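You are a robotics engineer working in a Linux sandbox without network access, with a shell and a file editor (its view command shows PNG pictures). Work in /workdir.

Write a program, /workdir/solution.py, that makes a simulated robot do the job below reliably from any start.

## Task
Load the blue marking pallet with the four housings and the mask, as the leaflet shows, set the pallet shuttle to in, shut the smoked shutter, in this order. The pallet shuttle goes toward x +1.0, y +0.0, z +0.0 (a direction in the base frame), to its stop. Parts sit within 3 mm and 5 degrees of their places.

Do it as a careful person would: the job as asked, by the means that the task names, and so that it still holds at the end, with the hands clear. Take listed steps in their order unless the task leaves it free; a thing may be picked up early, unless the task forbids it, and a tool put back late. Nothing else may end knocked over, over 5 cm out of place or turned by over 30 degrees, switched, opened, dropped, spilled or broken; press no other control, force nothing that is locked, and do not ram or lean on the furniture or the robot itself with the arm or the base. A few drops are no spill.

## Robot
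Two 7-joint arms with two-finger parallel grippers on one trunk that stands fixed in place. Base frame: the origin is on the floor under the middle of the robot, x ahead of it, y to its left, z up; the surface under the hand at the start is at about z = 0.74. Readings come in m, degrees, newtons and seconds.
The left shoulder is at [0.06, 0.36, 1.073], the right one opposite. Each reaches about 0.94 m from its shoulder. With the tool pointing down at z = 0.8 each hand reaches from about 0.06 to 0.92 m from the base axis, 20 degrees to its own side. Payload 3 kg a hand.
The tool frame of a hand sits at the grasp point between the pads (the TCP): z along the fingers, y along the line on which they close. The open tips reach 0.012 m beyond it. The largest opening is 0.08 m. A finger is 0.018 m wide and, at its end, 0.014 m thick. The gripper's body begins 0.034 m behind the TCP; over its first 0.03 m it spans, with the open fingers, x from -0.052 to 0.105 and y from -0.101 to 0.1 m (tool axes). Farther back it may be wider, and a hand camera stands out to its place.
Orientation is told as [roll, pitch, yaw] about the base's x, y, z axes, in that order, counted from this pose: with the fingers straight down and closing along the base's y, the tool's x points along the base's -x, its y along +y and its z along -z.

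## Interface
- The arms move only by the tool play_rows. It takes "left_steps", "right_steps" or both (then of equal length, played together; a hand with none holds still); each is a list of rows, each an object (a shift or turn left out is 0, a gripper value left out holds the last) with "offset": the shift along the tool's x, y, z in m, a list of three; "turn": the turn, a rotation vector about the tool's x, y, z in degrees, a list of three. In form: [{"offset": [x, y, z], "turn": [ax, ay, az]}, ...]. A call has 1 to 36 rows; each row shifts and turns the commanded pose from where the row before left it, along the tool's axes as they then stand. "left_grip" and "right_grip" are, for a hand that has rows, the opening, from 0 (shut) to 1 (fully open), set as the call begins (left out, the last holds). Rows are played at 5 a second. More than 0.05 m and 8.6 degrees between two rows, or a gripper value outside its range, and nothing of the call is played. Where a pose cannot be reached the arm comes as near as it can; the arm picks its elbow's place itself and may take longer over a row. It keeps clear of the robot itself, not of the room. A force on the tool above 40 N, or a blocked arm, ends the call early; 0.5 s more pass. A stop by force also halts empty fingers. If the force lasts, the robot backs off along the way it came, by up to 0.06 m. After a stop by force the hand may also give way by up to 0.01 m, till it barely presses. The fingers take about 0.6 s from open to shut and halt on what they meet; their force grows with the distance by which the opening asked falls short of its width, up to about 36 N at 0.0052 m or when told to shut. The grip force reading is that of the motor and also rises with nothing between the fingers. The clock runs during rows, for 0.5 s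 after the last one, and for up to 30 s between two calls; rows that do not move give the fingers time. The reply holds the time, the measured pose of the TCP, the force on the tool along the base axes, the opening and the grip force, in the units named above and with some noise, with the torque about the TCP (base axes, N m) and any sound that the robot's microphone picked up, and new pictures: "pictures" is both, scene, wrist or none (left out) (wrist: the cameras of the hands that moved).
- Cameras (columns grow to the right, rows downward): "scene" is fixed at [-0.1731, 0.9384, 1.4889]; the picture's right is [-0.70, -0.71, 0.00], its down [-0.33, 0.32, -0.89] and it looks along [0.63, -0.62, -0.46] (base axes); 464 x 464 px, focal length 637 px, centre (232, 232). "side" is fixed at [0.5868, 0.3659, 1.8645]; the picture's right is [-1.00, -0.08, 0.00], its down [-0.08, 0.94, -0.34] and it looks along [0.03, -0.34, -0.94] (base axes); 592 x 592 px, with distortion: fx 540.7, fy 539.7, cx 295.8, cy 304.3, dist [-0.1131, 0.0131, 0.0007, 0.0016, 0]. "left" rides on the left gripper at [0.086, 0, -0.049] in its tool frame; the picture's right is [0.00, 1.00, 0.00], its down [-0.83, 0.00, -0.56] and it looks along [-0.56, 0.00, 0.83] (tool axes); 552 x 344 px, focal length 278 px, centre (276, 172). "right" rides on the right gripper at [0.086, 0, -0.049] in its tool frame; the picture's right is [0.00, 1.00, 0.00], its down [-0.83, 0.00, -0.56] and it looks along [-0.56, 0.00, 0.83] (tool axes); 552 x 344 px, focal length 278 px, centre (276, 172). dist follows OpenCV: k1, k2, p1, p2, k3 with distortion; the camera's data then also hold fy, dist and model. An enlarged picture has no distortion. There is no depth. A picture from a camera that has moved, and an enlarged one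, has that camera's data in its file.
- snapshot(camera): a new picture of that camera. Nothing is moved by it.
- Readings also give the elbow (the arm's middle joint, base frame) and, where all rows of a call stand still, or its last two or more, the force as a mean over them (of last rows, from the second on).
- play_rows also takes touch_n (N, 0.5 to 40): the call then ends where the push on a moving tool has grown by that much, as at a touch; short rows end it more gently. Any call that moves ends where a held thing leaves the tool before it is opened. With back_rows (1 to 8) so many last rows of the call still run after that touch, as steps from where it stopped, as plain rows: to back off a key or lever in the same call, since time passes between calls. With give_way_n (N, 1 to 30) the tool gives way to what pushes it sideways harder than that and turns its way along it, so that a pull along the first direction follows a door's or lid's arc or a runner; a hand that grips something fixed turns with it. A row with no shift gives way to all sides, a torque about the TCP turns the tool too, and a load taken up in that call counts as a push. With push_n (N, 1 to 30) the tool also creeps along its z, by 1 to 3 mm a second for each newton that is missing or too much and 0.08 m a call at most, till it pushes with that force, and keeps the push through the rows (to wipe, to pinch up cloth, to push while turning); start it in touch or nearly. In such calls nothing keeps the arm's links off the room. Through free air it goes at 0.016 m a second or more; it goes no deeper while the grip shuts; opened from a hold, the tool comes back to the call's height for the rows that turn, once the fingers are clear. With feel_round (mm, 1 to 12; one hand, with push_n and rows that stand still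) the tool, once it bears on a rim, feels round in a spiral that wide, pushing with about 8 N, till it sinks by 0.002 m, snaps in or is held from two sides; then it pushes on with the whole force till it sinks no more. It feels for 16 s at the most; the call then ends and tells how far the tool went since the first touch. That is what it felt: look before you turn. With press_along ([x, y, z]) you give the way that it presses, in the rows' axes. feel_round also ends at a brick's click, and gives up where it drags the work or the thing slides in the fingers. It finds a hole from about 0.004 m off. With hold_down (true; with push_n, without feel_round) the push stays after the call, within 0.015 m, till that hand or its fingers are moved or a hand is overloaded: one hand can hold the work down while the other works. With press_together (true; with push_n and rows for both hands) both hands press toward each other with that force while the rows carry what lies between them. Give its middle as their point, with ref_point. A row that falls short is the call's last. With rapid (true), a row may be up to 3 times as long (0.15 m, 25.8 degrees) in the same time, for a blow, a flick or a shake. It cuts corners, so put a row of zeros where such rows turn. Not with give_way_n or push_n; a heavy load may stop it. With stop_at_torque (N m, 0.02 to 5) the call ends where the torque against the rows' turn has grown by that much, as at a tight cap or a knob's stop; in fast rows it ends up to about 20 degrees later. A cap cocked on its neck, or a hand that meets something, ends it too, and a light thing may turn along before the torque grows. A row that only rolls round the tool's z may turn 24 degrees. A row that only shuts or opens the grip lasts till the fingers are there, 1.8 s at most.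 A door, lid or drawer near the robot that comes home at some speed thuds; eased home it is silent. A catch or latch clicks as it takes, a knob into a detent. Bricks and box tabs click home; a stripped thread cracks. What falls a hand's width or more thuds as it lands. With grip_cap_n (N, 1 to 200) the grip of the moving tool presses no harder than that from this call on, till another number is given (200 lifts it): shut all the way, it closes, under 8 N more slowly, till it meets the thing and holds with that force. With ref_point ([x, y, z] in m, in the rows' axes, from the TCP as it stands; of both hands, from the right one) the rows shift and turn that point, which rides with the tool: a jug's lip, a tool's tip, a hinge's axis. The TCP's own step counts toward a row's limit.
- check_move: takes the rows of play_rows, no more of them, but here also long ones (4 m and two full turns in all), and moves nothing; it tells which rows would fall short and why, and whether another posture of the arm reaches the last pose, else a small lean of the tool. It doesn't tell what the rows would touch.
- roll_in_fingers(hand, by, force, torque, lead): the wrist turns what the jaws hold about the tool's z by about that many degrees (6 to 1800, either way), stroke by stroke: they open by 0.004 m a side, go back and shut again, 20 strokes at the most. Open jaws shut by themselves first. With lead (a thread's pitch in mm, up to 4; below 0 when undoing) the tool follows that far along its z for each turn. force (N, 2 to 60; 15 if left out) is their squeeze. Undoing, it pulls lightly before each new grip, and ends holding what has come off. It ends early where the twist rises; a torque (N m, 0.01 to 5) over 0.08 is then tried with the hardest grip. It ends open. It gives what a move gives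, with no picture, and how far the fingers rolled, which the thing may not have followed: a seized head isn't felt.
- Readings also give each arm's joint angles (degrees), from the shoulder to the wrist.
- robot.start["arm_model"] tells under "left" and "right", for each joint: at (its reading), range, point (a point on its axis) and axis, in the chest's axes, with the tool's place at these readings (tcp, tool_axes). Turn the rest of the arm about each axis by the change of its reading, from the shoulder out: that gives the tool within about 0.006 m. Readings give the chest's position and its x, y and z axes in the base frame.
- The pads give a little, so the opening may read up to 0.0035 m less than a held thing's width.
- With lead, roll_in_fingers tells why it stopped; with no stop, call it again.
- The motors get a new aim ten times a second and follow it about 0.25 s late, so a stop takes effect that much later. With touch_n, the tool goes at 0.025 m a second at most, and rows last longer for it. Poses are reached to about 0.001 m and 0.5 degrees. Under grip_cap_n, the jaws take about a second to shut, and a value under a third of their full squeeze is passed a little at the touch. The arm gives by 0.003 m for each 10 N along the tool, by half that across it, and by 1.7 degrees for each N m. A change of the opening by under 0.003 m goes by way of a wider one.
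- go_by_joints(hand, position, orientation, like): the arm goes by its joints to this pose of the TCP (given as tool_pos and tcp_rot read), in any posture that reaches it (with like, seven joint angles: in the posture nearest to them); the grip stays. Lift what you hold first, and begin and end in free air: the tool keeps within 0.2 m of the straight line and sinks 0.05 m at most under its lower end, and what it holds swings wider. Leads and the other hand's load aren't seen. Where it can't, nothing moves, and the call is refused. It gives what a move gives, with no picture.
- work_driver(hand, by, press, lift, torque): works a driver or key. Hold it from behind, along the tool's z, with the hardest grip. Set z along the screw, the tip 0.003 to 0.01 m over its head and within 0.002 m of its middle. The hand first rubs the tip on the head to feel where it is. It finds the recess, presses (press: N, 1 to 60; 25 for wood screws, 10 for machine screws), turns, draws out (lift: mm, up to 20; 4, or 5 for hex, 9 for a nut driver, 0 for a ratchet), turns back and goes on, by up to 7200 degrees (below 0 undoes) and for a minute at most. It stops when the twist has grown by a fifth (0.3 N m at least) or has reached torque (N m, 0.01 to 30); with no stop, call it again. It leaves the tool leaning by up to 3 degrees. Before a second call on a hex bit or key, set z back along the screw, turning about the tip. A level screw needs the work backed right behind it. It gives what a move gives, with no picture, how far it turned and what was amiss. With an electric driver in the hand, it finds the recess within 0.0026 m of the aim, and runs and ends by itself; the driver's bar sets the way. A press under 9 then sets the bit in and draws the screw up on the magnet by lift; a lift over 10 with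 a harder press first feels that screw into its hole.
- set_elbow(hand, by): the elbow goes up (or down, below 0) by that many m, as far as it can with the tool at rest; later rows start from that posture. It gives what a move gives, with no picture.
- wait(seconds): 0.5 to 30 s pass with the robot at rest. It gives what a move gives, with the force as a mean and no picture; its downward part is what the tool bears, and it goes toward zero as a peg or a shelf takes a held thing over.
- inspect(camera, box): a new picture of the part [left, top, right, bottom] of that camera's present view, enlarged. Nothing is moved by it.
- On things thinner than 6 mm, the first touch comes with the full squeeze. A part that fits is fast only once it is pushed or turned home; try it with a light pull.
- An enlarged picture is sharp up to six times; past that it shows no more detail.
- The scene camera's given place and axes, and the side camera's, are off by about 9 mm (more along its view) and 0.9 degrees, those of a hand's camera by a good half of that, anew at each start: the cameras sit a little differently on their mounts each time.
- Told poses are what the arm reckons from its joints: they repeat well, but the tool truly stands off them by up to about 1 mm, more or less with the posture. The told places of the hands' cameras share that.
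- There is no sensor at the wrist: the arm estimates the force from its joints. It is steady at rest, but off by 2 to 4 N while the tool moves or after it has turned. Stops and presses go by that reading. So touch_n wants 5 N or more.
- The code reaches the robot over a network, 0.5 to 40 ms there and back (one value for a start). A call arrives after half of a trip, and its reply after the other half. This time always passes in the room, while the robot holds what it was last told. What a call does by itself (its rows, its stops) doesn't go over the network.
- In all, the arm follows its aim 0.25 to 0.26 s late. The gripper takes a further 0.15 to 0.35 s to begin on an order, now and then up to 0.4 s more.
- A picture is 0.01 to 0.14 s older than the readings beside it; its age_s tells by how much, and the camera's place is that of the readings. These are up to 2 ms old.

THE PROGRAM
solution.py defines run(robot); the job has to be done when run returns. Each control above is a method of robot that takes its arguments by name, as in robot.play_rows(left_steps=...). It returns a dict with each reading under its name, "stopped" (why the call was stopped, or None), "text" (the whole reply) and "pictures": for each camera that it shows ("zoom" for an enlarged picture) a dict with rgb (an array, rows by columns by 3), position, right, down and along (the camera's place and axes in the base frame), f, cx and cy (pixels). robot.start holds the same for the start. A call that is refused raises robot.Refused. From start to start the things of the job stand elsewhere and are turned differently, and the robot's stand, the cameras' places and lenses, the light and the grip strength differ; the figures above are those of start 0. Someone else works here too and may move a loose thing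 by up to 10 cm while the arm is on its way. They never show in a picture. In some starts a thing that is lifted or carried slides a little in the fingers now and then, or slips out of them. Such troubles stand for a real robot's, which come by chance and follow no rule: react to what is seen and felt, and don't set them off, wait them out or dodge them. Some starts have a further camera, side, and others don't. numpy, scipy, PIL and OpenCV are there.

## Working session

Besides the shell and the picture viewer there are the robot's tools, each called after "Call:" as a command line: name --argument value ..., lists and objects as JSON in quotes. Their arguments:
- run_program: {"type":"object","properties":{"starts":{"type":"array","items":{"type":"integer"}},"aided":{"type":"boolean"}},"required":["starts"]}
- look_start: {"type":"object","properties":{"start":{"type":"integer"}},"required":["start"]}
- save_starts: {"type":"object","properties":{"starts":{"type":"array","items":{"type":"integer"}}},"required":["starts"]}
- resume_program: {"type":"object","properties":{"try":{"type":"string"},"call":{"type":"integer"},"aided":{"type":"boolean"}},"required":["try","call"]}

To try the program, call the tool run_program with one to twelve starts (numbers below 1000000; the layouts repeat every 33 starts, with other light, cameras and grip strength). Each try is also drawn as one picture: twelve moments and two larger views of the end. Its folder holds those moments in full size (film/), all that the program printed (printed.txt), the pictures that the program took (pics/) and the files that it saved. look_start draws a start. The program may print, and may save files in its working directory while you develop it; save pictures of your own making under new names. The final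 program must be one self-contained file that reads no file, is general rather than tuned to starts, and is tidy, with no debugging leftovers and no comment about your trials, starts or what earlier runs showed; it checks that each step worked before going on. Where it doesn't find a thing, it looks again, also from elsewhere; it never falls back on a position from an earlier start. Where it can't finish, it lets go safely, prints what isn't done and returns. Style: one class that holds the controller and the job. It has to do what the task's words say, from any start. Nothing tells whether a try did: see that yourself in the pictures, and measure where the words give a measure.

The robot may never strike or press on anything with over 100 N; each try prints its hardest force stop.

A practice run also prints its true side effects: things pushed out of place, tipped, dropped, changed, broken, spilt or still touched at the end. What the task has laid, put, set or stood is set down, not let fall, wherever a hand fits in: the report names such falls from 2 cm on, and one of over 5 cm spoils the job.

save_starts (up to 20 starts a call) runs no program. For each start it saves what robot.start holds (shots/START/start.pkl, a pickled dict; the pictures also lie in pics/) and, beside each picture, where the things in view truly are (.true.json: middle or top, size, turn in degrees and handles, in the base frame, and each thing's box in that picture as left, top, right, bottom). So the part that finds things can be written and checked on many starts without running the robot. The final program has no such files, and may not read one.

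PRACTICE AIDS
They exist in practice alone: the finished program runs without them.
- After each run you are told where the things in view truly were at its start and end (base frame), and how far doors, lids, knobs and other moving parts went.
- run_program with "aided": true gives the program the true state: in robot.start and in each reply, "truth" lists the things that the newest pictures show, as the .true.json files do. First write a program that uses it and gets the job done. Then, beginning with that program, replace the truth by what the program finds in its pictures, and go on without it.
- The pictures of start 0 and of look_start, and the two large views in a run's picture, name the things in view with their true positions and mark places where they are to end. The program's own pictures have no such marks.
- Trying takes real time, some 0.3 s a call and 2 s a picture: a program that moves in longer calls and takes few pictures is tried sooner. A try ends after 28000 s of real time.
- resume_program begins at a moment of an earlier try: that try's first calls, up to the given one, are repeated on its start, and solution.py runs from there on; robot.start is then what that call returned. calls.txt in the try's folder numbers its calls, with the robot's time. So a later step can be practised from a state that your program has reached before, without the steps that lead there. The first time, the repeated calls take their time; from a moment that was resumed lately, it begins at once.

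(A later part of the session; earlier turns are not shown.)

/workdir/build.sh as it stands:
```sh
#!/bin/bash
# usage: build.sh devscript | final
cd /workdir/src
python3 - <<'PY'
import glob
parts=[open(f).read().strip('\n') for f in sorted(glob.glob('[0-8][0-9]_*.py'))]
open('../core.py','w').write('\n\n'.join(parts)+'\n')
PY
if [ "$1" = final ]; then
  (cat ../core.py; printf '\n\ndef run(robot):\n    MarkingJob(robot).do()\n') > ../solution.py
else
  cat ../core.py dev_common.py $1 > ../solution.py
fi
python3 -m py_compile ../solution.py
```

View /workdir/runs/029_start107/film.png

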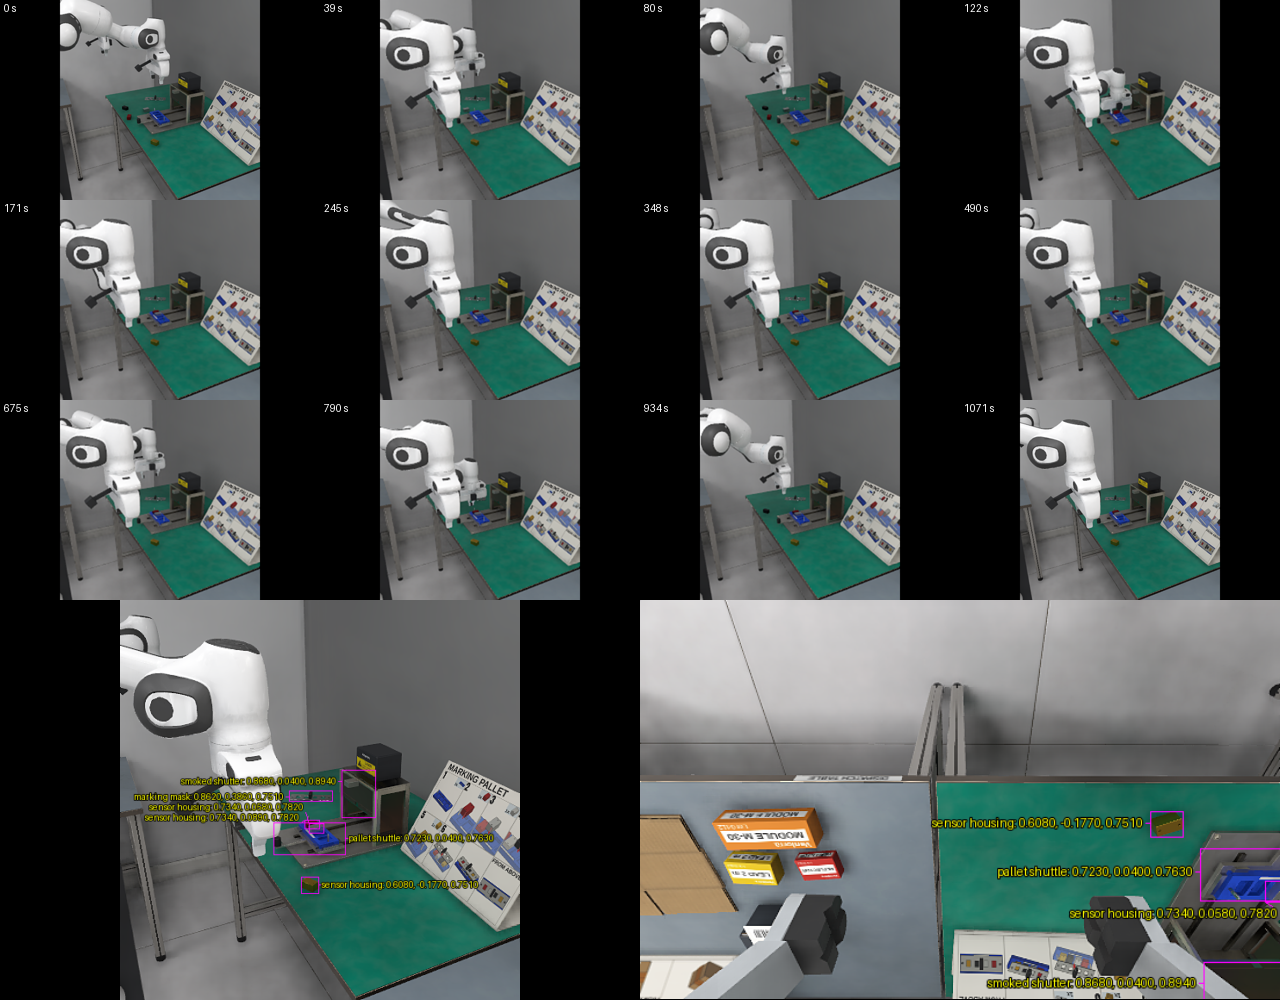

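View /workdir/v/a.png

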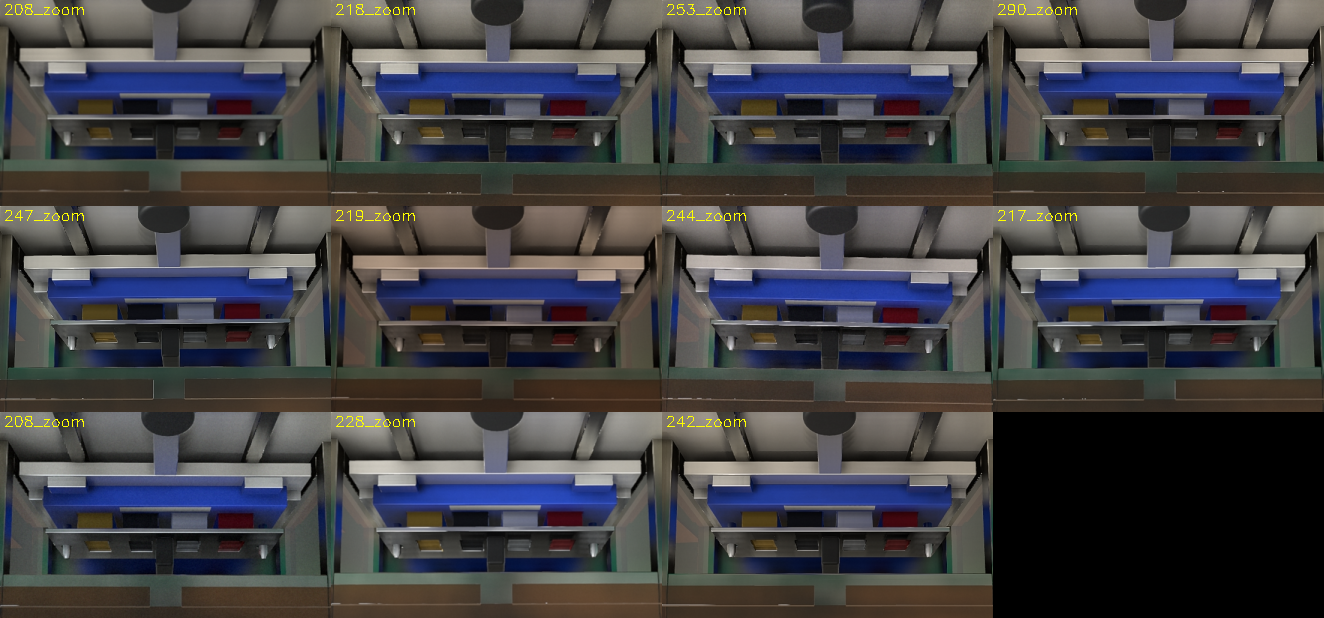

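```bash
cd /workdir && sed -n 135,330p runs/029_start107/calls.txt | cut -c1-170
```

```text
135 184.9 s inspect
136 185.1 s inspect
137 187.3 s play_rows
138 187.4 s snapshot
139 187.4 s inspect
140 187.7 s inspect
141 191.1 s play_rows
142 191.9 s set_elbow
143 191.9 s snapshot
144 195.3 s play_rows
145 195.3 s snapshot
146 195.4 s inspect
147 197.4 s play_rows
148 197.4 s snapshot
149 197.4 s inspect
150 200.2 s play_rows
151 203.6 s play_rows
152 203.6 s snapshot
153 205.6 s play_rows
154 205.6 s snapshot
155 205.7 s inspect
156 209.1 s play_rows
157 210.2 s set_elbow
158 210.3 s snapshot
159 213.7 s play_rows
160 213.7 s snapshot
161 215.4 s play_rows
162 215.4 s snapshot
163 219.3 s play_rows
164 219.3 s inspect
165 223.5 s play_rows
166 224.6 s set_elbow
167 228.3 s play_rows
168 228.3 s inspect
169 231.5 s play_rows
170 231.5 s inspect
171 233.8 s play_rows
172 233.8 s inspect
173 235.6 s play_rows
174 235.6 s inspect
175 244.8 s check_move
176 248.1 s play_rows
177 250.2 s play_rows
178 251.2 s wait
179 254.6 s play_rows
180 255.9 s play_rows
181 256.8 s play_rows
182 260.5 s play_rows
183 262.2 s play_rows
184 264.2 s play_rows
185 265.9 s play_rows
186 266.9 s wait
187 266.9 s inspect
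188 270.2 s play_rows
189 270.2 s inspect
190 272.6 s play_rows
191 272.6 s inspect
192 274.3 s play_rows
193 274.3 s inspect
194 277.3 s play_rows
195 281.4 s play_rows
196 281.4 s inspect
197 288.7 s play_rows
198 288.8 s snapshot
199 290.7 s play_rows
200 290.7 s snapshot
201 293.8 s play_rows
202 294.9 s set_elbow
203 294.9 s snapshot
204 298.3 s play_rows
205 298.3 s snapshot
206 300.0 s play_rows
207 300.0 s snapshot
208 302.8 s play_rows
209 305.8 s play_rows
210 305.8 s snapshot
211 307.8 s play_rows
212 307.8 s snapshot
213 310.9 s play_rows
214 310.9 s snapshot
215 314.2 s play_rows
216 314.2 s snapshot
217 316.0 s play_rows
218 316.0 s snapshot
219 320.2 s play_rows
220 320.2 s inspect
221 323.6 s play_rows
222 323.6 s inspect
223 325.9 s play_rows
224 325.9 s inspect
225 327.7 s play_rows
226 327.7 s inspect
227 330.6 s play_rows
228 331.6 s set_elbow
229 335.7 s play_rows
230 335.7 s inspect
231 348.4 s play_rows
232 348.4 s check_move
233 352.9 s play_rows
234 354.8 s play_rows
235 355.8 s wait
236 359.1 s play_rows
237 360.4 s play_rows
238 361.4 s play_rows
239 365.1 s play_rows
240 366.6 s wait
241 369.7 s play_rows
242 371.6 s play_rows
243 372.6 s wait
244 372.6 s snapshot
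245 372.7 s inspect
246 372.9 s inspect
247 375.1 s play_rows
248 375.1 s snapshot
249 375.1 s inspect
250 375.4 s inspect
251 378.9 s play_rows
252 378.9 s snapshot
253 382.3 s play_rows
254 382.3 s snapshot
255 382.4 s inspect
256 384.3 s play_rows
257 384.3 s snapshot
258 384.4 s inspect
259 387.1 s play_rows
260 388.1 s set_elbow
261 391.5 s play_rows
262 391.5 s snapshot
263 393.5 s play_rows
264 393.5 s snapshot
265 393.6 s inspect
266 396.9 s play_rows
267 397.7 s set_elbow
268 397.7 s snapshot
269 397.8 s inspect
270 401.3 s play_rows
271 401.3 s snapshot
272 403.1 s play_rows
273 403.1 s snapshot
274 406.9 s play_rows
275 406.9 s inspect
276 411.1 s play_rows
277 414.8 s play_rows
278 414.8 s inspect
279 417.1 s play_rows
280 417.1 s inspect
281 418.9 s play_rows
282 418.9 s inspect
283 422.2 s play_rows
284 422.2 s inspect
285 429.8 s check_move
286 431.9 s play_rows
287 434.0 s play_rows
288 435.0 s wait
289 438.4 s play_rows
290 439.8 s play_rows
291 440.7 s play_rows
292 444.4 s play_rows
293 446.1 s play_rows
294 448.1 s play_rows
295 449.8 s play_rows
296 450.8 s wait
297 450.8 s inspect
298 454.1 s play_rows
299 454.1 s inspect
300 456.6 s play_rows
301 456.6 s inspect
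302 460.0 s play_rows
303 464.1 s play_rows
304 464.1 s inspect
305 467.2 s play_rows
306 468.3 s set_elbow
307 468.3 s inspect
308 476.9 s play_rows
309 476.9 s snapshot
310 478.9 s play_rows
311 478.9 s snapshot
312 482.0 s play_rows
313 482.0 s snapshot
314 485.3 s play_rows
315 485.3 s snapshot
316 487.2 s play_rows
317 487.2 s snapshot
318 490.1 s play_rows
319 493.0 s play_rows
320 493.0 s snapshot
321 494.9 s play_rows
322 494.9 s snapshot
323 498.3 s play_rows
324 499.1 s set_elbow
325 499.1 s snapshot
326 502.4 s play_rows
327 502.4 s snapshot
328 504.2 s play_rows
329 504.2 s snapshot
330 508.1 s play_rows
```

```bash
cd /workdir && wc -l src/*.py dev_*.py && cat build.sh && cat src/80_job.py
```

```text
  128 src/00_head.py
  189 src/10_geom.py
  217 src/20_motion.py
  204 src/30_vision.py
   49 src/40_station.py
   79 src/50_parts.py
  151 src/55_search.py
  181 src/60_plan.py
  132 src/70_handle.py
  117 src/75_slide.py
   55 src/80_job.py
   10 src/dev_collect.py
   78 src/dev_common.py
   12 src/dev_cont.py
   22 src/dev_drag.py
   58 src/dev_drops.py
   21 src/dev_elbow.py
   28 src/dev_fumble.py
    7 src/dev_job.py
   28 src/dev_load.py
   19 src/dev_resume.py
 1785 totalwc: 'dev_*.py': No such file or directory
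```

```bash
cd /workdir && cat build.sh && cat src/00_head.py src/10_geom.py
```

```text
#!/bin/bash
# usage: build.sh devscript | final
cd /workdir/src
python3 - <<'PY'
import glob
parts=[open(f).read().strip('\n') for f in sorted(glob.glob('[0-8][0-9]_*.py'))]
open('../core.py','w').write('\n\n'.join(parts)+'\n')
PY
if [ "$1" = final ]; then
  (cat ../core.py; printf '\n\ndef run(robot):\n    MarkingJob(robot).do()\n') > ../solution.py
else
  cat ../core.py dev_common.py $1 > ../solution.py
fi
python3 -m py_compile ../solution.py
"""Load the marking pallet, run the shuttle in and shut the smoked shutter.

The job is done by the hand cameras alone.  Edge models of the pallet and the parts
are fitted to their pictures; the pallet also serves to calibrate the camera mounts.
Grasps and paths are checked against box models of the hand and of the station.
A part that slips or is moved is looked for again, drawn into the open if no grasp
fits it, and tipped upright on the table if it lies wrong.

Conventions
    pose    4 x 4 matrix, in the base frame unless said otherwise, in metres
    stance  tool pose as (x, y, z, yaw, tilt, lean), with the angles in degrees: the jaws close
            along a line that is turned by yaw and rises by lean, and tilt turns the hand
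            about that line (below 0 its camera goes down)
    box     4 x 4 matrix that maps the cube [-1, 1]^3 onto the box
The drawings below give boxes as (x0, x1, y0, y1, z0, z1) in millimetres.
"""
import itertools
from functools import partial
from types import SimpleNamespace

import cv2
import numpy as np
from numpy.linalg import inv, norm
from scipy.optimize import least_squares
from scipy.spatial.transform import Rotation

MM = 0.001
TABLE_Z = 0.74
SIDES = {"right": -1, "left": 1}
NO_BOXES = np.empty((0, 4, 4))
CORNERS = np.array(list(itertools.product((-1, 1), repeat=3)))
BOX_TURNS = np.round(Rotation.create_group("O").as_matrix())
BOTH_WAYS = [np.eye(4), np.diag([-1, -1, 1, 1])]
PLAN_STEP = 2 * MM

# The leaflet, with the pallet's label toward the robot: order and pocket (y, in mm).
POCKETS = {"red": 48, "silver": 17, "black": -17, "gold": -48}

# The station, from the middle of the pallet's top face with the shuttle out.
SAFE_FRONT = 165 * MM  # a part is not drawn further than this toward the table's edge
PALLET_TOP = 40 * MM
POCKET_DEPTH = 9 * MM
PIN_TOP = 25 * MM
PALLET = [(-32, 32, -80, 80, -14, 0), (-3, 3, 68, 74, 0, 25), (-3, 3, -74, -68, 0, 25)]
SHUTTLE = [(-146, -124, -11, 11, -14, 15), (-146, -43, -7, 7, -21, -13), (-44, 44, -94, 94, -24, -7)]
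SHUTTER = [(98, 132, -14, 14, 133, 151)]
FRAME = [(-103, 272, -123, 123, -40, -32), (-65, 140, 44, 56, -32, -23), (-65, 140, -56, -44, -32, -23),
         (130, 268, -112, 112, -32, 160), (145, 255, -66, 66, 160, 235)]

# The parts, with the axes that they have on the pallet.
HOUSING = [(-20, 20, -12, 12, -11, 11)]
BEVEL = 0.17
MASK = [(-20, 20, -6, 6, 2, 23), (-27, 27, -79, 79, 0, 2)]

# The leaflet on its stand: width and length in mm, slope in degrees.
LEAFLET_WIDTH, LEAFLET_LENGTH, LEAFLET_SLOPE = 426, 305, 62

# The hand in the tool frame, with some room to spare: body, block, camera, its strut, wrist.
HAND = [(-30, 30, -106, 106, -102, -31), (-57, -30, -22, 22, -90, -35), (64, 109, -19, 19, -72, -28),
        (30, 75, -12, 12, -105, -55), (-52, 52, -52, 52, -300, -102), (-80, 80, -90, 90, -175, -115)]
FINGER_TIP = 12 * MM
FINGER_HALF_WIDTH = 9.5 * MM
FULL_OPENING = 80 * MM

# The arm.
SHOULDER = np.array([0.06, 0.36, 1.073])
UPPER_ARM, FOREARM = 0.327, 0.393
WRIST_BEHIND_TOOL = 0.207
WRIST_OFF_AXIS = 0.088
ARM_RADIUS = 0.07
LONGEST_ARM = 0.714
SHORTEST_ARM = 0.228
LEAST_BEND = -15
ROLL_RANGE = (-195, 105)
SAFE_Z = 1.10
READY = (0.62, 0.36, 1.14, 0, 0, 0)
REST, REST_JOINTS = (0.36, 0.52, 1.12, 0, 0, 0), [0, -40, 0, 147, 0, 73, 0]

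# Handling.
HOVER = 40 * MM
LEAST_ROOM = 2 * MM
TOUCH = 7.0
TILTS = (0, -10, 10, -20, 20, -32, 32, 45)
TILTS_ON_TABLE = (-20, 45)
SIDESTEPS = np.array([(-20, 0), (0, 45), (0, -45), (0, 80), (0, -80), (-50, 0)]) * MM

# How well the edges in a picture have to agree with a model for a whole part, or its holes, to count as seen.
EDGE_MATCH = 0.34
HOLE_MATCH = 0.27

# Styles of grasp: how far off the middle and how much less deep (as shares), and how far askew (degrees).
SQUARE_GRASP = [(0, 0, 0)]
AWKWARD_GRASPS = [(-0.6, 0, 0), (0.6, 0, 0), (0, 0.35, 0), (-0.7, 0.3, 0), (0.7, 0.3, 0)]
SKEW_GRASPS = [(0, shallow, skew) for shallow in (0, 0.35) for skew in (-15, 15, -30, 30, 45)]
ON_TOP = [(0, 1, 0), (0, 1, 45), (-0.6, 1, 0), (0.6, 1, 0)]

# Stances of the left hand to look from, counted from the pallet; the right hand mirrors them.
LOOKOUTS = [(-0.13, 0.20, 0.33, 0, 0), (-0.13, 0.05, 0.22, 0, 0), (0.0, 0.13, 0.23, -90, 0),
            (0.0, 0.26, 0.32, 0, 14), (-0.10, 0.38, 0.32, 0, 0)]
PALLET_VIEWS = [(-0.02, 0, 0.11, 0, 0), (-0.04, 0.03, 0.11, -90, 0), (-0.04, 0, 0.11, 0, -22),
                (-0.06, 0.02, 0.13, -45, 0), (-0.05, 0, 0.15, 0, 0)]
CABIN_VIEW = (-0.02, 0, 0.16, 0, -50)


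class MarkingJob:
    """The controller and the job.  A step that fails raises RuntimeError with the reason."""

    def __init__(self, robot):
        self.robot = robot
        self.reading = robot.start
        self.aim = {hand: self.tool(hand) for hand in SIDES}
        self.mount = {}
        for hand in SIDES:
            picture = robot.start["pictures"][hand]
            axes = np.column_stack([picture["right"], picture["down"], picture["along"]])
            self.mount[hand] = inv(self.tool(hand)) @ self.pose(picture["position"], axes)
        self.calibrated = set()
        self.station = None
        self.leaflet = NO_BOXES
        self.first_views = {}
        self.mishaps = []
        self.chance = np.random.default_rng(0)
        self.shuttle = self.make_slider("shuttle", SHUTTLE, (-135, 0, 7), (195, 0, 0), (-15, -20, -25))
        self.shutter = self.make_slider("shutter", SHUTTER, (107, 0, 143), (0, 0, -85), (-40, -45, -50))
        self.held = dict.fromkeys(SIDES)
        self.pallet = self.make_pallet()
        self.parts = [self.make_housing(name) for name in POCKETS] + [self.make_mask()]

    # ------------------------------------------------------------------ geometry

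    @staticmethod
    def pose(place=(0, 0, 0), axes=np.eye(3)):
        pose = np.eye(4)
        pose[:3, :3], pose[:3, 3] = axes, place
        return pose

    @staticmethod
    def turn(x=0.0, y=0.0, z=0.0):
        """Rotation by these degrees about x, then y, then z."""
        return Rotation.from_euler("xyz", [x, y, z], degrees=True).as_matrix()

    @staticmethod
    def apply(pose, points):
        return np.asarray(points) @ pose[:3, :3].T + pose[:3, 3]

    @classmethod
    def nudged(cls, pose, change, axes=np.eye(3)):
        """The pose shifted by change[:3] and turned on the spot by change[3:] (radians)."""
        spin = Rotation.from_rotvec(axes @ change[3:]).as_matrix()
        return cls.pose(pose[:3, 3] + axes @ change[:3], spin @ pose[:3, :3])

    @classmethod
    def level_shifts(cls, *lengths):
        """Shifts by these lengths toward all sides."""
        return [cls.turn(z=bearing) @ [length, 0, 0] for length in lengths for bearing in range(0, 360, 30)]

    @staticmethod
    def slant(pose):
        """By how many degrees a pose is off the upright."""
        return np.degrees(np.arccos(np.clip(pose[2, 2], -1, 1)))

    @classmethod
    def boxes(cls, drawing):
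        spans = np.reshape(drawing, (-1, 3, 2)) * MM
        return np.array([cls.pose(span.mean(1), np.diag(np.ptp(span, axis=1) / 2)) for span in spans])

    @staticmethod
    def clearance(moving, fixed):
        """Least gap between two sets of boxes, along their faces' normals."""
        def gaps(first, second):
            halves = norm(first[:, :3, :3], axis=1)
            normals = (first[:, :3, :3] / halves[:, None]).transpose(0, 2, 1)
            spans = np.tensordot(normals, second[:, :3], axes=(2, 1))
            apart = np.abs(spans[..., 3] - normals @ first[:, :3, 3:])
            return (apart - np.abs(spans[..., :3]).sum(3) - halves[..., None]).max(1)
        moving = moving.reshape(-1, 4, 4)
        return np.maximum(gaps(moving, fixed), gaps(fixed, moving).T).min()

    @staticmethod
    def stance_poses(stances):
        stances = np.atleast_2d(stances)
        poses = np.tile(np.eye(4), (len(stances), 1, 1))
        angles = stances[:, [4, 5, 3]] + [180, 0, 0]
        poses[:, :3, :3] = Rotation.from_euler("yxz", angles, degrees=True).as_matrix()
        poses[:, :3, 3] = stances[:, :3]
        return poses

    @classmethod
    def stance(cls, hand, pose):
        """The stance of a tool pose, with the yaw counted as the wrist can turn to it."""
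        yaw = np.degrees(np.arctan2(-pose[0, 1], pose[1, 1]))
        lean = np.degrees(np.arctan2(pose[2, 1], np.hypot(pose[0, 1], pose[1, 1])))
        fingers = pose[:3, 2] @ cls.turn(x=lean, z=yaw)
        middle = cls.bearing(hand, pose[:3, 3]) + SIDES[hand] * np.mean(ROLL_RANGE)
        yaw = middle + (yaw - middle + 180) % 360 - 180
        return np.array([*pose[:3, 3], yaw, np.degrees(np.arctan2(-fingers[0], -fingers[2])), lean])

    @classmethod
    def stance_at(cls, hand, hold, place):
        """The stance that brings a part, held in this way, to a place."""
        return cls.stance(hand, place @ inv(hold))

    @staticmethod
    def bearing(hand, places):
        return np.degrees(np.arctan2(places[..., 1] - SIDES[hand] * SHOULDER[1], places[..., 0] - SHOULDER[0]))

    @staticmethod
    def raised(stance, height):
        return stance + [0, 0, height, 0, 0, 0]

    @staticmethod
    def sweep(path, step, degrees):
        """Stances along a path, no further apart than the given step and turn."""
        stances = [np.asarray(path[0], float)]
        for goal in path[1:]:
            change = goal - stances[-1]
            count = int(np.ceil(max(norm(change[:3]) / step, norm(change[3:]) / degrees) - 1e-6))
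            stances += list(np.linspace(stances[-1], goal, count + 1)[1:])
        return np.array(stances)

    # ------------------------------------------------------------------ models

    @staticmethod
    def lines(pairs, spacing):
        """Edge samples (point and direction) along straight edges given in mm."""
        samples = []
        for start, end in np.array(pairs, float):
            length = norm(end - start)
            for share in np.linspace(1.5 / length, 1 - 1.5 / length, max(2, round(length / spacing))):
                samples.append([(start + share * (end - start)) * MM, (end - start) / length])
        return samples

    @classmethod
    def rectangle(cls, x, y, z, half_x, half_y, spacing):
        corners = [(x + i * half_x, y + j * half_y, z) for i, j in ((1, 1), (-1, 1), (-1, -1), (1, -1))]
        return cls.lines([(corners[k - 1], corners[k]) for k in range(4)], spacing)

    @staticmethod
    def circle(x, y, z, radius):
        return [[np.array([x + radius * np.cos(a), y + radius * np.sin(a), z]) * MM, [-np.sin(a), np.cos(a), 0]]
                for a in np.arange(8) * np.pi / 4]

    @classmethod
    def box_edges(cls, span, spacing):
        x0, x1, y0, y1, z0, z1 = span
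        rims = [cls.rectangle((x0 + x1) / 2, (y0 + y1) / 2, z, (x1 - x0) / 2, (y1 - y0) / 2, spacing)
                for z in (z0, z1)]
        return rims[0] + rims[1] + cls.lines([((x, y, z0), (x, y, z1)) for x in (x0, x1) for y in (y0, y1)], spacing)

    def make_pallet(self):
        edges = self.rectangle(0, 0, 0, 32, 80, 4) + self.rectangle(-27, 0, 0.4, 3.1, 30.1, 4)
        for y in POCKETS.values():
            edges += self.rectangle(0, y, 0, 20.5, 12.5, 3)
        return SimpleNamespace(name="pallet", colour="blue", boxes=self.boxes(PALLET),
                               edges=np.array(edges), outline=(70 * MM, 164 * MM), pose=None)

    def make_part(self, name, colour, drawing, edges, **traits):
        """A loose part, which is held by its first box.

        outline, face  size and height of the face that shows from above
        foot           height of the underside
        bite           how far down the fingers take it
        seat, entry    its pose on the pallet, and how far it sinks into that place
        yaw_doubt      by how many degrees a patch of its colour may mislead about its turn
        topple         by how many degrees a fall may tip it
        holes          what tells its top from its other faces, if anything
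        """
        return SimpleNamespace(name=name, colour=colour, boxes=self.boxes(drawing), edges=np.array(edges),
                               pose=None, may_have_fallen=False, **traits)

    def make_housing(self, colour):
        foot, face = np.array(HOUSING[0][4:]) * MM
        rims = self.circle(15, 0, 11, 2) + self.circle(-15, 0, 11, 2)
        edges = self.box_edges(HOUSING[0] - BEVEL * np.sign(HOUSING[0]), 2.5) + rims
        return self.make_part(colour + " housing", colour, HOUSING, edges,
                              outline=(40 * MM, 24 * MM), face=face, foot=foot, bite=10.5 * MM,
                              seat=self.pose([0, POCKETS[colour] * MM, -foot - POCKET_DEPTH]), entry=POCKET_DEPTH,
                              yaw_doubt=90, topple=180,
                              holes=SimpleNamespace(boxes=self.boxes(HOUSING), edges=np.array(rims)))

    def make_mask(self):
        edges = self.rectangle(0, 0, 2, 27, 79, 4) + self.circle(0, 71, 2, 4) + self.circle(0, -71, 2, 4)
        for y in POCKETS.values():
            edges += self.rectangle(0, y, 2, 11, 8, 3)
        height = np.ptp(HOUSING[0][4:]) * MM - POCKET_DEPTH
        return self.make_part("mask", "grey", MASK, edges,
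                              outline=(54 * MM, 158 * MM), face=MASK[1][5] * MM, foot=0.0, bite=16 * MM,
                              seat=self.pose([0, 0, height]), entry=PIN_TOP - height,
                              yaw_doubt=8, topple=40, holes=None)

    def make_slider(self, name, drawing, hold, travel, tilts):
        """A thing on runners, with its handle (the first box), where to hold that, and how to lean for it."""
        return SimpleNamespace(name=name, boxes=self.boxes(drawing), edges=np.array(self.box_edges(drawing[0], 2.5)),
                               hold=np.array(hold) * MM, travel=np.array(travel) * MM, tilts=tilts, shift=np.zeros(3))

    def finger_boxes(self, opening):
        gap = opening / MM / 2
        finger = [(-9.5, 9.5, gap, gap + 14.5, -8, 12), (-11, 11, gap, gap + 26, -34, -8)]
        return self.boxes(finger + [(x0, x1, -y1, -y0, z0, z1) for x0, x1, y0, y1, z0, z1 in finger])

    def station_boxes(self):
        """The frame, the shuttle and the shutter's handle as they now stand."""
        sliders = [self.pose(slider.shift) @ slider.boxes for slider in (self.shuttle, self.shutter)]
        return self.station @ np.concatenate([self.boxes(FRAME), *sliders])

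    def things_boxes(self, without=None):
        """The pallet and the parts that lie at known places."""
        things = [thing for thing in [self.pallet] + self.parts if thing.pose is not None and thing is not without]
        return np.concatenate([thing.pose @ thing.boxes for thing in things] + [NO_BOXES])

    def scenery(self, without=None):
        """All that is known to stand on the table."""
        return np.concatenate([self.station_boxes(), self.things_boxes(without), self.leaflet])

    def obstacles(self, without=None):
        table = self.pose([0, 0, TABLE_Z]) @ self.boxes([(0, 2000, -1000, 1000, -500, 0)])
        return np.concatenate([table, self.scenery(without)])
```

```bash
cd /workdir && cat src/20_motion.py src/30_vision.py
```

```text
    # ------------------------------------------------------------------ motion

    def tool(self, hand):
        """The measured pose of the tool."""
        axes = self.turn(*self.reading[hand + "_tcp_rot"]) @ self.turn(y=180)
        return self.pose(self.reading[hand + "_tool_pos"], axes)

    def here(self, hand):
        """The stance that the hand was last told to take."""
        return self.stance(hand, self.aim[hand])

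    def gap(self, hand):
        return self.reading[hand + "_finger_gap"]

    def holding(self, hand):
        """Whether the jaws stand as wide as what they have taken."""
        return self.held[hand] is not None and abs(self.gap(hand) - self.held[hand].width + MM) < 4 * MM

    def mishap(self, stance, reason):
        """The error for something that has failed at a stance, which later plans are to shun."""
        self.mishaps.append(stance)
        return RuntimeError(reason)

    def rows(self, hand, path, step, degrees):
        """The rows that lead along a path, and the pose at the end of each."""
        poses = list(self.stance_poses(self.sweep([self.here(hand), *path], step, degrees)))
        poses = poses[1:] or poses
        changes = [inv(before) @ after for before, after in zip([self.aim[hand]] + poses, poses)]
        rows = [{"offset": change[:3, 3].tolist(),
                 "turn": Rotation.from_matrix(change[:3, :3]).as_rotvec(degrees=True).tolist()}
                for change in changes]
        return rows, poses

    def move(self, hand, *path, step=0.035, touch=None):
        """Follow a path of stances.  With touch (N), tell whether a contact ended the move."""
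        rows, poses = self.rows(hand, path, step, 7.5)
        options = {} if touch is None else {"touch_n": touch}
        rows, poses = rows + [{}], poses + poses[-1:]
        for first in range(0, len(rows), 36):
            before, self.aim[hand] = self.aim[hand], poses[first:first + 36][-1]
            self.reading = self.robot.play_rows(**{hand + "_steps": rows[first:first + 36]}, **options)
            stopped = self.reading["stopped"]
            if stopped and "as much as was asked" in stopped:
                self.aim[hand] = self.pose(self.halt(hand, before, poses[first:first + 36]), self.aim[hand][:3, :3])
                return True
            if not stopped and self.astray(hand):
                self.reading = self.robot.wait(seconds=1.0)
                stopped = self.astray(hand) and f"the {hand} hand fell short of its aim"
            if stopped:
                self.aim[hand] = self.tool(hand)
            if self.held[hand] and not self.holding(hand):
                raise RuntimeError(f"the {self.held[hand].part.name} slipped out of the fingers")
            if stopped:
                raise self.mishap(path[-1], stopped)
        return False

    def halt(self, hand, start, poses):
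        """The point of a path at which the hand has come to rest."""
        places = self.sweep([pose[:3, 3] for pose in [start, *poses]], 0.1 * MM, 1)
        return places[norm(places - self.tool(hand)[:3, 3], axis=1).argmin()]

    def astray(self, hand):
        miss = inv(self.aim[hand]) @ self.tool(hand)
        return norm(miss[:3, 3]) > 8 * MM or Rotation.from_matrix(miss[:3, :3]).magnitude() > np.radians(3)

    def settle(self, hand, stance):
        """Bring the measured stance onto the given one.

        The arm ignores changes of under a millimetre, so each correction comes with a hop.
        """
        for _ in range(4):
            miss = stance - self.stance(hand, self.tool(hand))
            if norm(miss[:2]) < 0.17 * MM and abs(miss[2]) < MM and norm(miss[3:]) < 0.25:
                return
            aim = self.here(hand) + miss
            self.move(hand, self.raised(aim, 4 * MM), aim, step=4 * MM)

    def grip(self, hand, opening):
        """Set the jaws and wait until they are at rest."""
        self.reading = self.robot.play_rows(**{hand + "_steps": [{}] * 3,
                                               hand + "_grip": float(min(opening / FULL_OPENING, 1.0))})
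        for _ in range(4):
            before = self.gap(hand)
            self.reading = self.robot.wait(seconds=0.5)
            if abs(self.gap(hand) - before) < 0.3 * MM:
                break

    # ------------------------------------------------------------------ paths

    def arm_lines(self, hand, stances):
        """For each stance, the line from the shoulder to the wrist."""
        poses = self.stance_poses(stances)
        axes = poses[:, :3, 2]
        behind = poses[:, :3, 3] - WRIST_BEHIND_TOOL * axes - SHOULDER * [1, SIDES[hand], 1]
        across = behind - axes * (behind * axes).sum(1, keepdims=True)
        return behind - WRIST_OFF_AXIS * across / norm(across, axis=1, keepdims=True)

    def stretch(self, hand, stances):
        return norm(self.arm_lines(hand, stances), axis=1)

    def arm_box(self, hand, stance):
        """A box about the wrist and the forearm; the elbow lies above it."""
        line = self.arm_lines(hand, stance)[0]
        along = line / norm(line)
        level = np.cross([0, 0, 1], along)
        axes = np.column_stack([along, level / norm(level), np.cross(along, level / norm(level))])
        middle = SHOULDER * [1, SIDES[hand], 1] + line - along * (0.15 - ARM_RADIUS)
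        return self.pose(middle, axes * [0.15, ARM_RADIUS + 0.03, ARM_RADIUS])

    def bend(self, hand, stances):
        """For each stance, by how many degrees the tool dips against the forearm."""
        lines, axes = self.arm_lines(hand, stances), self.stance_poses(stances)[:, :3, 2]
        stretch = norm(lines, axis=1)
        forearm = (np.arcsin(lines[:, 2] / stretch)
                   - np.arccos((FOREARM ** 2 + stretch ** 2 - UPPER_ARM ** 2) / (2 * FOREARM * stretch)))
        outward = (axes[:, :2] * lines[:, :2]).sum(1) / norm(lines[:, :2], axis=1)
        return np.degrees(forearm - np.arctan2(axes[:, 2], outward))

    def reaches(self, hand, stances):
        stances = np.atleast_2d(stances)
        roll = SIDES[hand] * (stances[:, 3] - self.bearing(hand, stances))
        lines = self.arm_lines(hand, stances)
        on_the_way_down = np.maximum(lines, [-np.inf, -np.inf, 0])
        return (SHORTEST_ARM < norm(on_the_way_down, axis=1).min() and norm(lines, axis=1).max() < LONGEST_ARM
                and ROLL_RANGE[0] < roll.min() and roll.max() < ROLL_RANGE[1]
                and self.bend(hand, stances).min() > LEAST_BEND)

    def can_follow(self, hand, path):
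        """Whether the robot itself finds a path within its reach."""
        self.take_turn(hand)
        rows, _ = self.rows(hand, path, 0.2, 40)
        text = self.robot.check_move(**{hand + "_steps": rows[:36]})["text"]
        return "would fall short" not in text

    def room(self, path, boxes, obstacles):
        """The least clearance along a path of boxes that are given in the tool frame."""
        return self.clearance(self.stance_poses(self.sweep(path, 0.012, 6))[:, None] @ boxes, obstacles)

    def route(self, hand, start, goal, boxes, obstacles):
        """The shortest roomy path among: straight, over the top, and round by the station's front; or None."""
        margin = np.clip(min(self.room([stance], boxes, obstacles) for stance in (start, goal)) - MM, MM, 12 * MM)
        paths = []
        for height, front in itertools.product((0, 0.82, 0.86, 0.92, 1.0, SAFE_Z), (np.inf, -0.03, -0.11)):
            above = [self.raised(stance, max(0, height - stance[2])) for stance in (start, goal)]
            first, last = (np.minimum(stance, [self.station[0, 3] + front] + [np.inf] * 5) for stance in above)
            bends = [first, [*last[:2], first[2], *last[3:]], [*first[:3], *last[3:]], [*last[:3], *first[3:]]]
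            paths += [np.array([start, above[0], first, bend, last, above[1], goal]) for bend in bends]
        best, best_room = None, 3 * MM
        for path in sorted(paths, key=lambda path: norm(np.diff(path, axis=0)[:, :3], axis=1).sum()):
            room = self.room(path, boxes, obstacles) if self.reaches(hand, self.sweep(path[1:], 0.03, 15)) else 0
            if room > margin:
                return path[1:]
            if room > best_room:
                best, best_room = path[1:], room
        return best

    def escape(self, start, boxes, obstacles):
        """The short way up and aside that gains the most room."""
        ways = [start + np.pad([(0, 0, 0), (0, 0, rise), (x, y, rise), (x, y, HOVER)], ((0, 0), (0, 3)))
                for x, y in [(0, 0), *SIDESTEPS] for rise in (15 * MM, 0)]
        return max(ways, key=lambda way: round(3 * self.room(way, boxes, obstacles)
                                               + min(self.room(way[-1:], boxes, obstacles), 12 * MM), 3))

    def follow_route(self, hand, goal):
        """Go to a stance by a clear path, with whatever the hand holds."""
        held, self.aim[hand] = self.held[hand], self.tool(hand)
        load = held.hold @ held.part.boxes if held else NO_BOXES
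        boxes = np.concatenate([self.boxes(HAND), self.finger_boxes(self.gap(hand)), load])
        path = self.route(hand, self.here(hand), goal, boxes, self.obstacles())
        if path is None:
            self.move(hand, *self.escape(self.here(hand), boxes, self.obstacles()), step=5 * MM, touch=2 * TOUCH)
            path = self.route(hand, self.here(hand), goal, boxes, self.obstacles())
        if path is None:
            raise self.mishap(goal, f"there is no clear path for the {hand} hand")
        self.move(hand, *path, step=0.025 if held else 0.035)

    def untwist(self, hand):
        """Swing the shoulder back, high above the table."""
        self.follow_route(hand, self.mirrored(hand, READY))
        self.reading = self.robot.go_by_joints(hand=hand, position=self.mirrored(hand, REST)[:3].tolist(),
                                               orientation=[0, 0, 0], like=REST_JOINTS)

    def travel(self, hand, goal):
        """Go to a stance, and keep the arm from winding toward its joints' limits."""
        if abs(self.reading[hand + "_joint angles"][0]) > 110 and not self.held[hand]:
            self.untwist(hand)
        self.follow_route(hand, goal)
        if abs(self.reading[hand + "_joint angles"][2]) > 20:
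            self.reading = self.robot.set_elbow(hand=hand, by=0.3)
        self.aim[hand] = self.tool(hand)

    @staticmethod
    def mirrored(hand, stance):
        """A stance of the left hand, as this hand takes it."""
        return np.array(stance) * [1, SIDES[hand], 1, SIDES[hand], 1, SIDES[hand]]

    def at_rest(self, hand):
        return norm((self.here(hand) - self.mirrored(hand, REST))[:3]) < 0.01

    def park(self, hand):
        if not self.at_rest(hand):
            self.travel(hand, self.mirrored(hand, REST))

    def take_turn(self, hand):
        """Get the other arm out of the way, and this one ready."""
        self.park("right" if hand == "left" else "left")
        if hand not in self.calibrated:
            self.calibrate(hand)

    def go_to_view(self, hand, view):
        """Go to a stance to look from, drawn toward the shoulder as far as the arm needs."""
        stance = self.mirrored(hand, [*view, 0]) + [*self.station[:3, 3], 0, 0, 0]
        toward = SHOULDER[:2] * [1, SIDES[hand]] - stance[:2]
        while self.stretch(hand, stance)[0] > LONGEST_ARM - 0.02:
            stance[:2] += 0.005 * toward / norm(toward)
        self.travel(hand, stance)

    # ------------------------------------------------------------------ pictures

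    def look(self, hand, around=None):
        """A picture from the hand's camera, enlarged to the given points if there are any."""
        tool = self.tool(hand)
        camera = tool @ self.mount[hand]
        if around is None:
            picture = self.robot.snapshot(camera=hand)["pictures"][hand]
        else:
            whole = self.robot.start["pictures"][hand]
            size = np.array(whole["rgb"].shape[1::-1])
            seen = self.apply(inv(camera), around)
            pixels = seen[:, :2] / np.maximum(seen[:, 2:], 0.02) * whole["f"] + [whole["cx"], whole["cy"]]
            low, high = np.clip(pixels.min(0), 0, size), np.clip(pixels.max(0), 0, size)
            extent = size * np.clip(((high - low) / size).max(), 1 / 6, 1)
            corner = np.clip((low + high - extent) / 2, 0, size - extent)
            box = [int(value) for value in (*corner, *(corner + extent))]
            picture = self.robot.inspect(camera=hand, box=box)["pictures"]["zoom"]
        return SimpleNamespace(
            image=cv2.GaussianBlur(picture["rgb"].astype(np.float32), (0, 0), 0.8), f=picture["f"],
            centre=np.array([picture["cx"], picture["cy"]]) - 0.5, camera=camera, tool=tool,
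            fingers=tool @ self.finger_boxes(self.gap(hand)))

    def surround(self, thing, pose, margin):
        """The corners of a thing's boxes, widened by a margin."""
        return np.concatenate([self.apply(pose @ box, CORNERS) + margin * CORNERS @ pose[:3, :3].T * [1, 1, 0.3]
                               for box in thing.boxes])

    @staticmethod
    def project(view, points):
        seen = (points - view.camera[:3, 3]) @ view.camera[:3, :3]
        return seen[..., :2] / np.maximum(seen[..., 2:], 0.005) * view.f + view.centre

    @staticmethod
    def sample(image, pixels):
        """The image's values at a two-dimensional array of pixels; 0 outside."""
        pixels = np.clip(pixels, -10, 10000).astype(np.float32)
        return cv2.remap(image, pixels[..., 0], pixels[..., 1], cv2.INTER_LINEAR)

    @staticmethod
    def inside(view, pixels, border=3):
        return ((pixels > border) & (pixels < np.array(view.image.shape[1::-1]) - 1 - border)).all(-1)

    @staticmethod
    def in_sight(eye, points, boxes, growth):
        """Which points no box hides from an eye, with the boxes grown by a length."""
        hidden = False
        for local, limit in zip(inv(boxes), 1 + growth / norm(boxes[:, :3, :3], axis=1)):
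            start, rays = eye @ local[:3, :3].T + local[:3, 3], (points - eye) @ local[:3, :3].T + 1e-12
            first, second = (-limit - start) / rays, (limit - start) / rays
            enter, leave = np.minimum(first, second).max(-1), np.maximum(first, second).min(-1)
            hidden = hidden | ((enter < leave) & (enter < 1) & (leave > 0))
        return ~hidden

    def visible_edges(self, view, thing, pose, others):
        eye, points = view.camera[:3, 3], self.apply(pose, thing.edges[:, 0])
        return thing.edges[self.in_sight(eye, points, pose @ thing.boxes, -0.5 * MM)
                           & self.in_sight(eye, points, np.concatenate([view.fingers, others]), 1.2 * MM)]

    def image_edges(self, view, edges, pose):
        """The edge samples' places, their pixels and their normals in the picture."""
        points = self.apply(pose, edges[:, 0])
        pixels = self.project(view, points)
        along = self.project(view, points + 0.1 * MM * edges[:, 1] @ pose[:3, :3].T) - pixels
        return points, pixels, along[:, ::-1] * [1, -1] / (norm(along, axis=1)[:, None] + 1e-12)

    @staticmethod
    def edge_field(view, blur):
        """The picture's gradients as a tensor at each pixel, in units of its grain."""
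        dy, dx = np.gradient(cv2.GaussianBlur(np.sqrt(view.image + 8), (0, 0), max(0.6, blur)), axis=(0, 1))
        field = np.dstack([(dx * dx).sum(2), (dx * dy).sum(2), (dy * dy).sum(2)])
        return field / (9 * np.median(field[..., 0] + field[..., 2]) + 1e-6)

    def edge_match(self, field, pixels, normals):
        """From -1 to 1, how well the picture's edges at these pixels agree with these normals."""
        xx, xy, yy = np.moveaxis(self.sample(field, pixels), 2, 0)
        across = xx * normals[..., 0] ** 2 + 2 * xy * normals[..., 0] * normals[..., 1] + yy * normals[..., 1] ** 2
        strength, stray = np.sqrt(np.maximum(across, 0)), np.sqrt(np.maximum(xx + yy - across, 0))
        return (strength - stray) / (strength + stray + 1)

    def scan(self, view, thing, pose, ranges, others, axes=np.eye(3)):
        """The pose on a grid about the given one whose edges fall best on those in the picture.

        ranges: how far to search along the three axes (m) and about them (degrees).
        """
        pixel = norm(pose[:3, 3] - view.camera[:3, 3]) / view.f
        step = max(1.5 * pixel, 0.7 * MM, max(ranges[:3]) / 10)
        radius = norm(thing.edges[:, 0] - thing.edges[:, 0].mean(0), axis=1).max()
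        steps = [step] * 3 + [min(np.degrees(1.5 * step / radius), 8)] * 3
        grids = [np.linspace(-span, span, 2 * int(np.ceil(span / size)) + 1) for span, size in zip(ranges, steps)]
        shifts = np.array(list(itertools.product(*grids[:3]))) @ axes.T
        field = self.edge_field(view, 0.45 * step / pixel)
        best, best_score = pose, -np.inf
        for angles in itertools.product(*grids[3:]):
            turned = self.nudged(pose, np.array([0, 0, 0, *np.radians(angles)]), axes)
            edges = self.visible_edges(view, thing, turned, others)
            if len(edges) < 10:
                continue
            points, _, normals = self.image_edges(view, edges[::1 + len(edges) // 120], turned)
            scores = self.edge_match(field, self.project(view, points + shifts[:, None]), normals).mean(1)
            if scores.max() > best_score:
                best, best_score = self.pose(shifts[scores.argmax()]) @ turned, scores.max()
        return best

    def nearest_edges(self, view, pixels, normals, reach):
        """How far along each normal the picture's edge lies, and how strong it is."""
        offsets = np.arange(-reach - 1, reach + 1.01, 0.5)
        line = pixels[:, None] + normals[:, None] * offsets[:, None]
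        along = normals[:, None, ::-1] * [1, -1]
        profile = np.mean([self.sample(view.image, line + k * along) for k in (-2, -1, 0, 1, 2)], axis=0)
        slope = norm(profile[:, 2:] - profile[:, :-2], axis=2)
        peaks = (slope[:, 1:-1] >= slope[:, :-2]) & (slope[:, 1:-1] >= slope[:, 2:])
        offsets = offsets[2:-2]
        best = (peaks * slope[:, 1:-1] * np.exp(-(offsets / reach) ** 2)).argmax(1)
        index = np.arange(len(best))
        before, peak, after = (slope[index, best + k] for k in range(3))
        fraction = np.clip((before - after) / np.minimum(before - 2 * peak + after, -1e-6), -1, 1)
        return offsets[best] + 0.25 * fraction, peak * peaks[index, best]

    def fit(self, view, thing, pose, spread, others, axes=np.eye(3)):
        """Draw a thing's edges onto those in the picture.

        spread: how far the pose may be off along the three axes (m) and about them (degrees).
        Gives the pose and the share of the visible edges that the picture bears out.
        """
        spread = np.array([*spread[:3], *np.radians(spread[3:])])
        pixel = norm(pose[:3, 3] - view.camera[:3, 3]) / view.f
        change, now, support = np.zeros(6), pose, 0.0
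        for reach in np.maximum(np.round(np.array([1.6, 1.0, 0.6, 0.4, 0.4, 0.4]) * MM / pixel), [4, 3, 3, 2, 2, 2]):
            edges = self.visible_edges(view, thing, now, others)
            edges = edges[self.inside(view, self.project(view, self.apply(now, edges[:, 0])), reach + 2)]
            if len(edges) < 15:
                return pose, 0.0
            points, pixels, normals = self.image_edges(view, edges, now)
            offsets, strength = self.nearest_edges(view, pixels, normals, reach)
            slopes = np.column_stack([((self.project(view, points + 1e-5 * axis) - pixels) * normals).sum(1) / 1e-5
                                      for axis in np.eye(3)])
            jacobian = np.hstack([slopes @ axes, np.cross(points - now[:3, 3], slopes) @ axes]) * spread
            trust = strength ** 2 / (strength ** 2 + 16) / 4
            step, errors = np.zeros(6), offsets
            for scale in (reach, reach / 2, reach / 3, reach / 4):
                weights = trust / (1 + (errors / scale) ** 2) ** 2
                step = np.linalg.solve(jacobian.T * weights @ jacobian + np.eye(6),
                                       jacobian.T @ (weights * offsets) - change)
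                errors = offsets - jacobian @ step
            change += step
            now = self.nudged(pose, change * spread, axes)
            support = np.mean((np.abs(errors) < max(0.8, 0.3 * MM / pixel)) & (strength > 2))
        return now, support

    def track(self, view, thing, pose, spread, ranges, others, axes=np.eye(3)):
        """Fit a thing where it is expected, or anywhere within the ranges if the picture clearly says so."""
        near, near_support = self.fit(view, thing, pose, spread, others, axes)
        far = self.scan(view, thing, pose, ranges, others, axes)
        far, far_support = self.fit(view, thing, far, np.maximum(spread, np.array(ranges) / 2), others, axes)
        return (far, far_support) if far_support > near_support + 0.1 else (near, near_support)

    def uncovered(self, view, boxes):
        """A picture that is 0 where these boxes appear, and 1 elsewhere."""
        free = np.ones(view.image.shape[:2], np.uint8)
        for box in boxes:
            corners = self.project(view, self.apply(box, CORNERS))
            cv2.fillConvexPoly(free, cv2.convexHull(np.clip(corners, -9999, 9999).astype(np.int32)), 0)
        return free

    @staticmethod
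    def colours(image, seen):
        """Where each colour is in what is seen of an image; brightness counts from that of the green mat."""
        red, green, blue = np.moveaxis(image, 2, 0) + 4
        mat = green[seen & (green > 1.8 * red) & (green > blue)]
        brightness = green / (np.median(mat) if mat.size else 110)
        plain = (green < 1.3 * red) & (red < 1.35 * blue) & (blue < 1.35 * red)
        colours = {"blue": (blue > 1.7 * red + 6) & (blue > 1.35 * green + 8),
                   "green": (green > 1.3 * red) & (green > 0.9 * blue) & (brightness > 0.2),
                   "red": red > 2 * green,
                   "gold": (red > 0.95 * green) & (green > 1.5 * blue),
                   "silver": plain & (brightness > 0.7),
                   "black": (plain & (brightness < 0.6)) | ((brightness < 0.2) & (red < 1.5 * green)),
                   "grey": plain & (brightness > 0.3),
                   "white": plain & (brightness > 1.0)}
        return {name: seen & where for name, where in colours.items()}

    def plan_view(self, view, z, hiding=NO_BOXES):
        """The picture laid onto a level plane: its points, what of it is seen, and where each colour is."""
        x, y = np.meshgrid(np.arange(0.1, 1.2, PLAN_STEP), np.arange(-0.6, 0.65, PLAN_STEP), indexing="ij")
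        points = np.dstack([x, y, np.full_like(x, z)])
        pixels = self.project(view, points)
        seen = self.inside(view, pixels) & (self.sample(self.uncovered(view, [*view.fingers, *hiding]), pixels) > 0)
        return points, seen, self.colours(self.sample(view.image, pixels), seen)

    def patches(self, plan, thing):
        """Level poses of the patches that have a thing's colour and about its outline, likeliest first."""
        points, _, colours = plan
        mask = cv2.morphologyEx(colours[thing.colour].astype(np.uint8), cv2.MORPH_OPEN, np.ones((3, 3)))
        mask = cv2.morphologyEx(mask, cv2.MORPH_CLOSE, np.ones((3, 3)))
        found = []
        for contour in cv2.findContours(mask, cv2.RETR_EXTERNAL, cv2.CHAIN_APPROX_SIMPLE)[0]:
            corners = cv2.boxPoints(cv2.minAreaRect(contour))[:, ::-1] * PLAN_STEP + points[0, 0, :2]
            sides = sorted(np.diff(corners[:3], axis=0), key=norm, reverse=thing.outline[0] > thing.outline[1])
            misfit = np.abs(norm(sides, axis=1) + PLAN_STEP - thing.outline)
            if (misfit < 10 * MM + 0.15 * np.array(thing.outline)).all():
                yaw = np.degrees(np.arctan2(sides[0][1], sides[0][0]))
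                found.append((misfit.sum(), self.pose([*corners.mean(0), points[0, 0, 2]], self.turn(z=yaw))))
        return [pose for _, pose in sorted(found, key=lambda patch: patch[0])]
```

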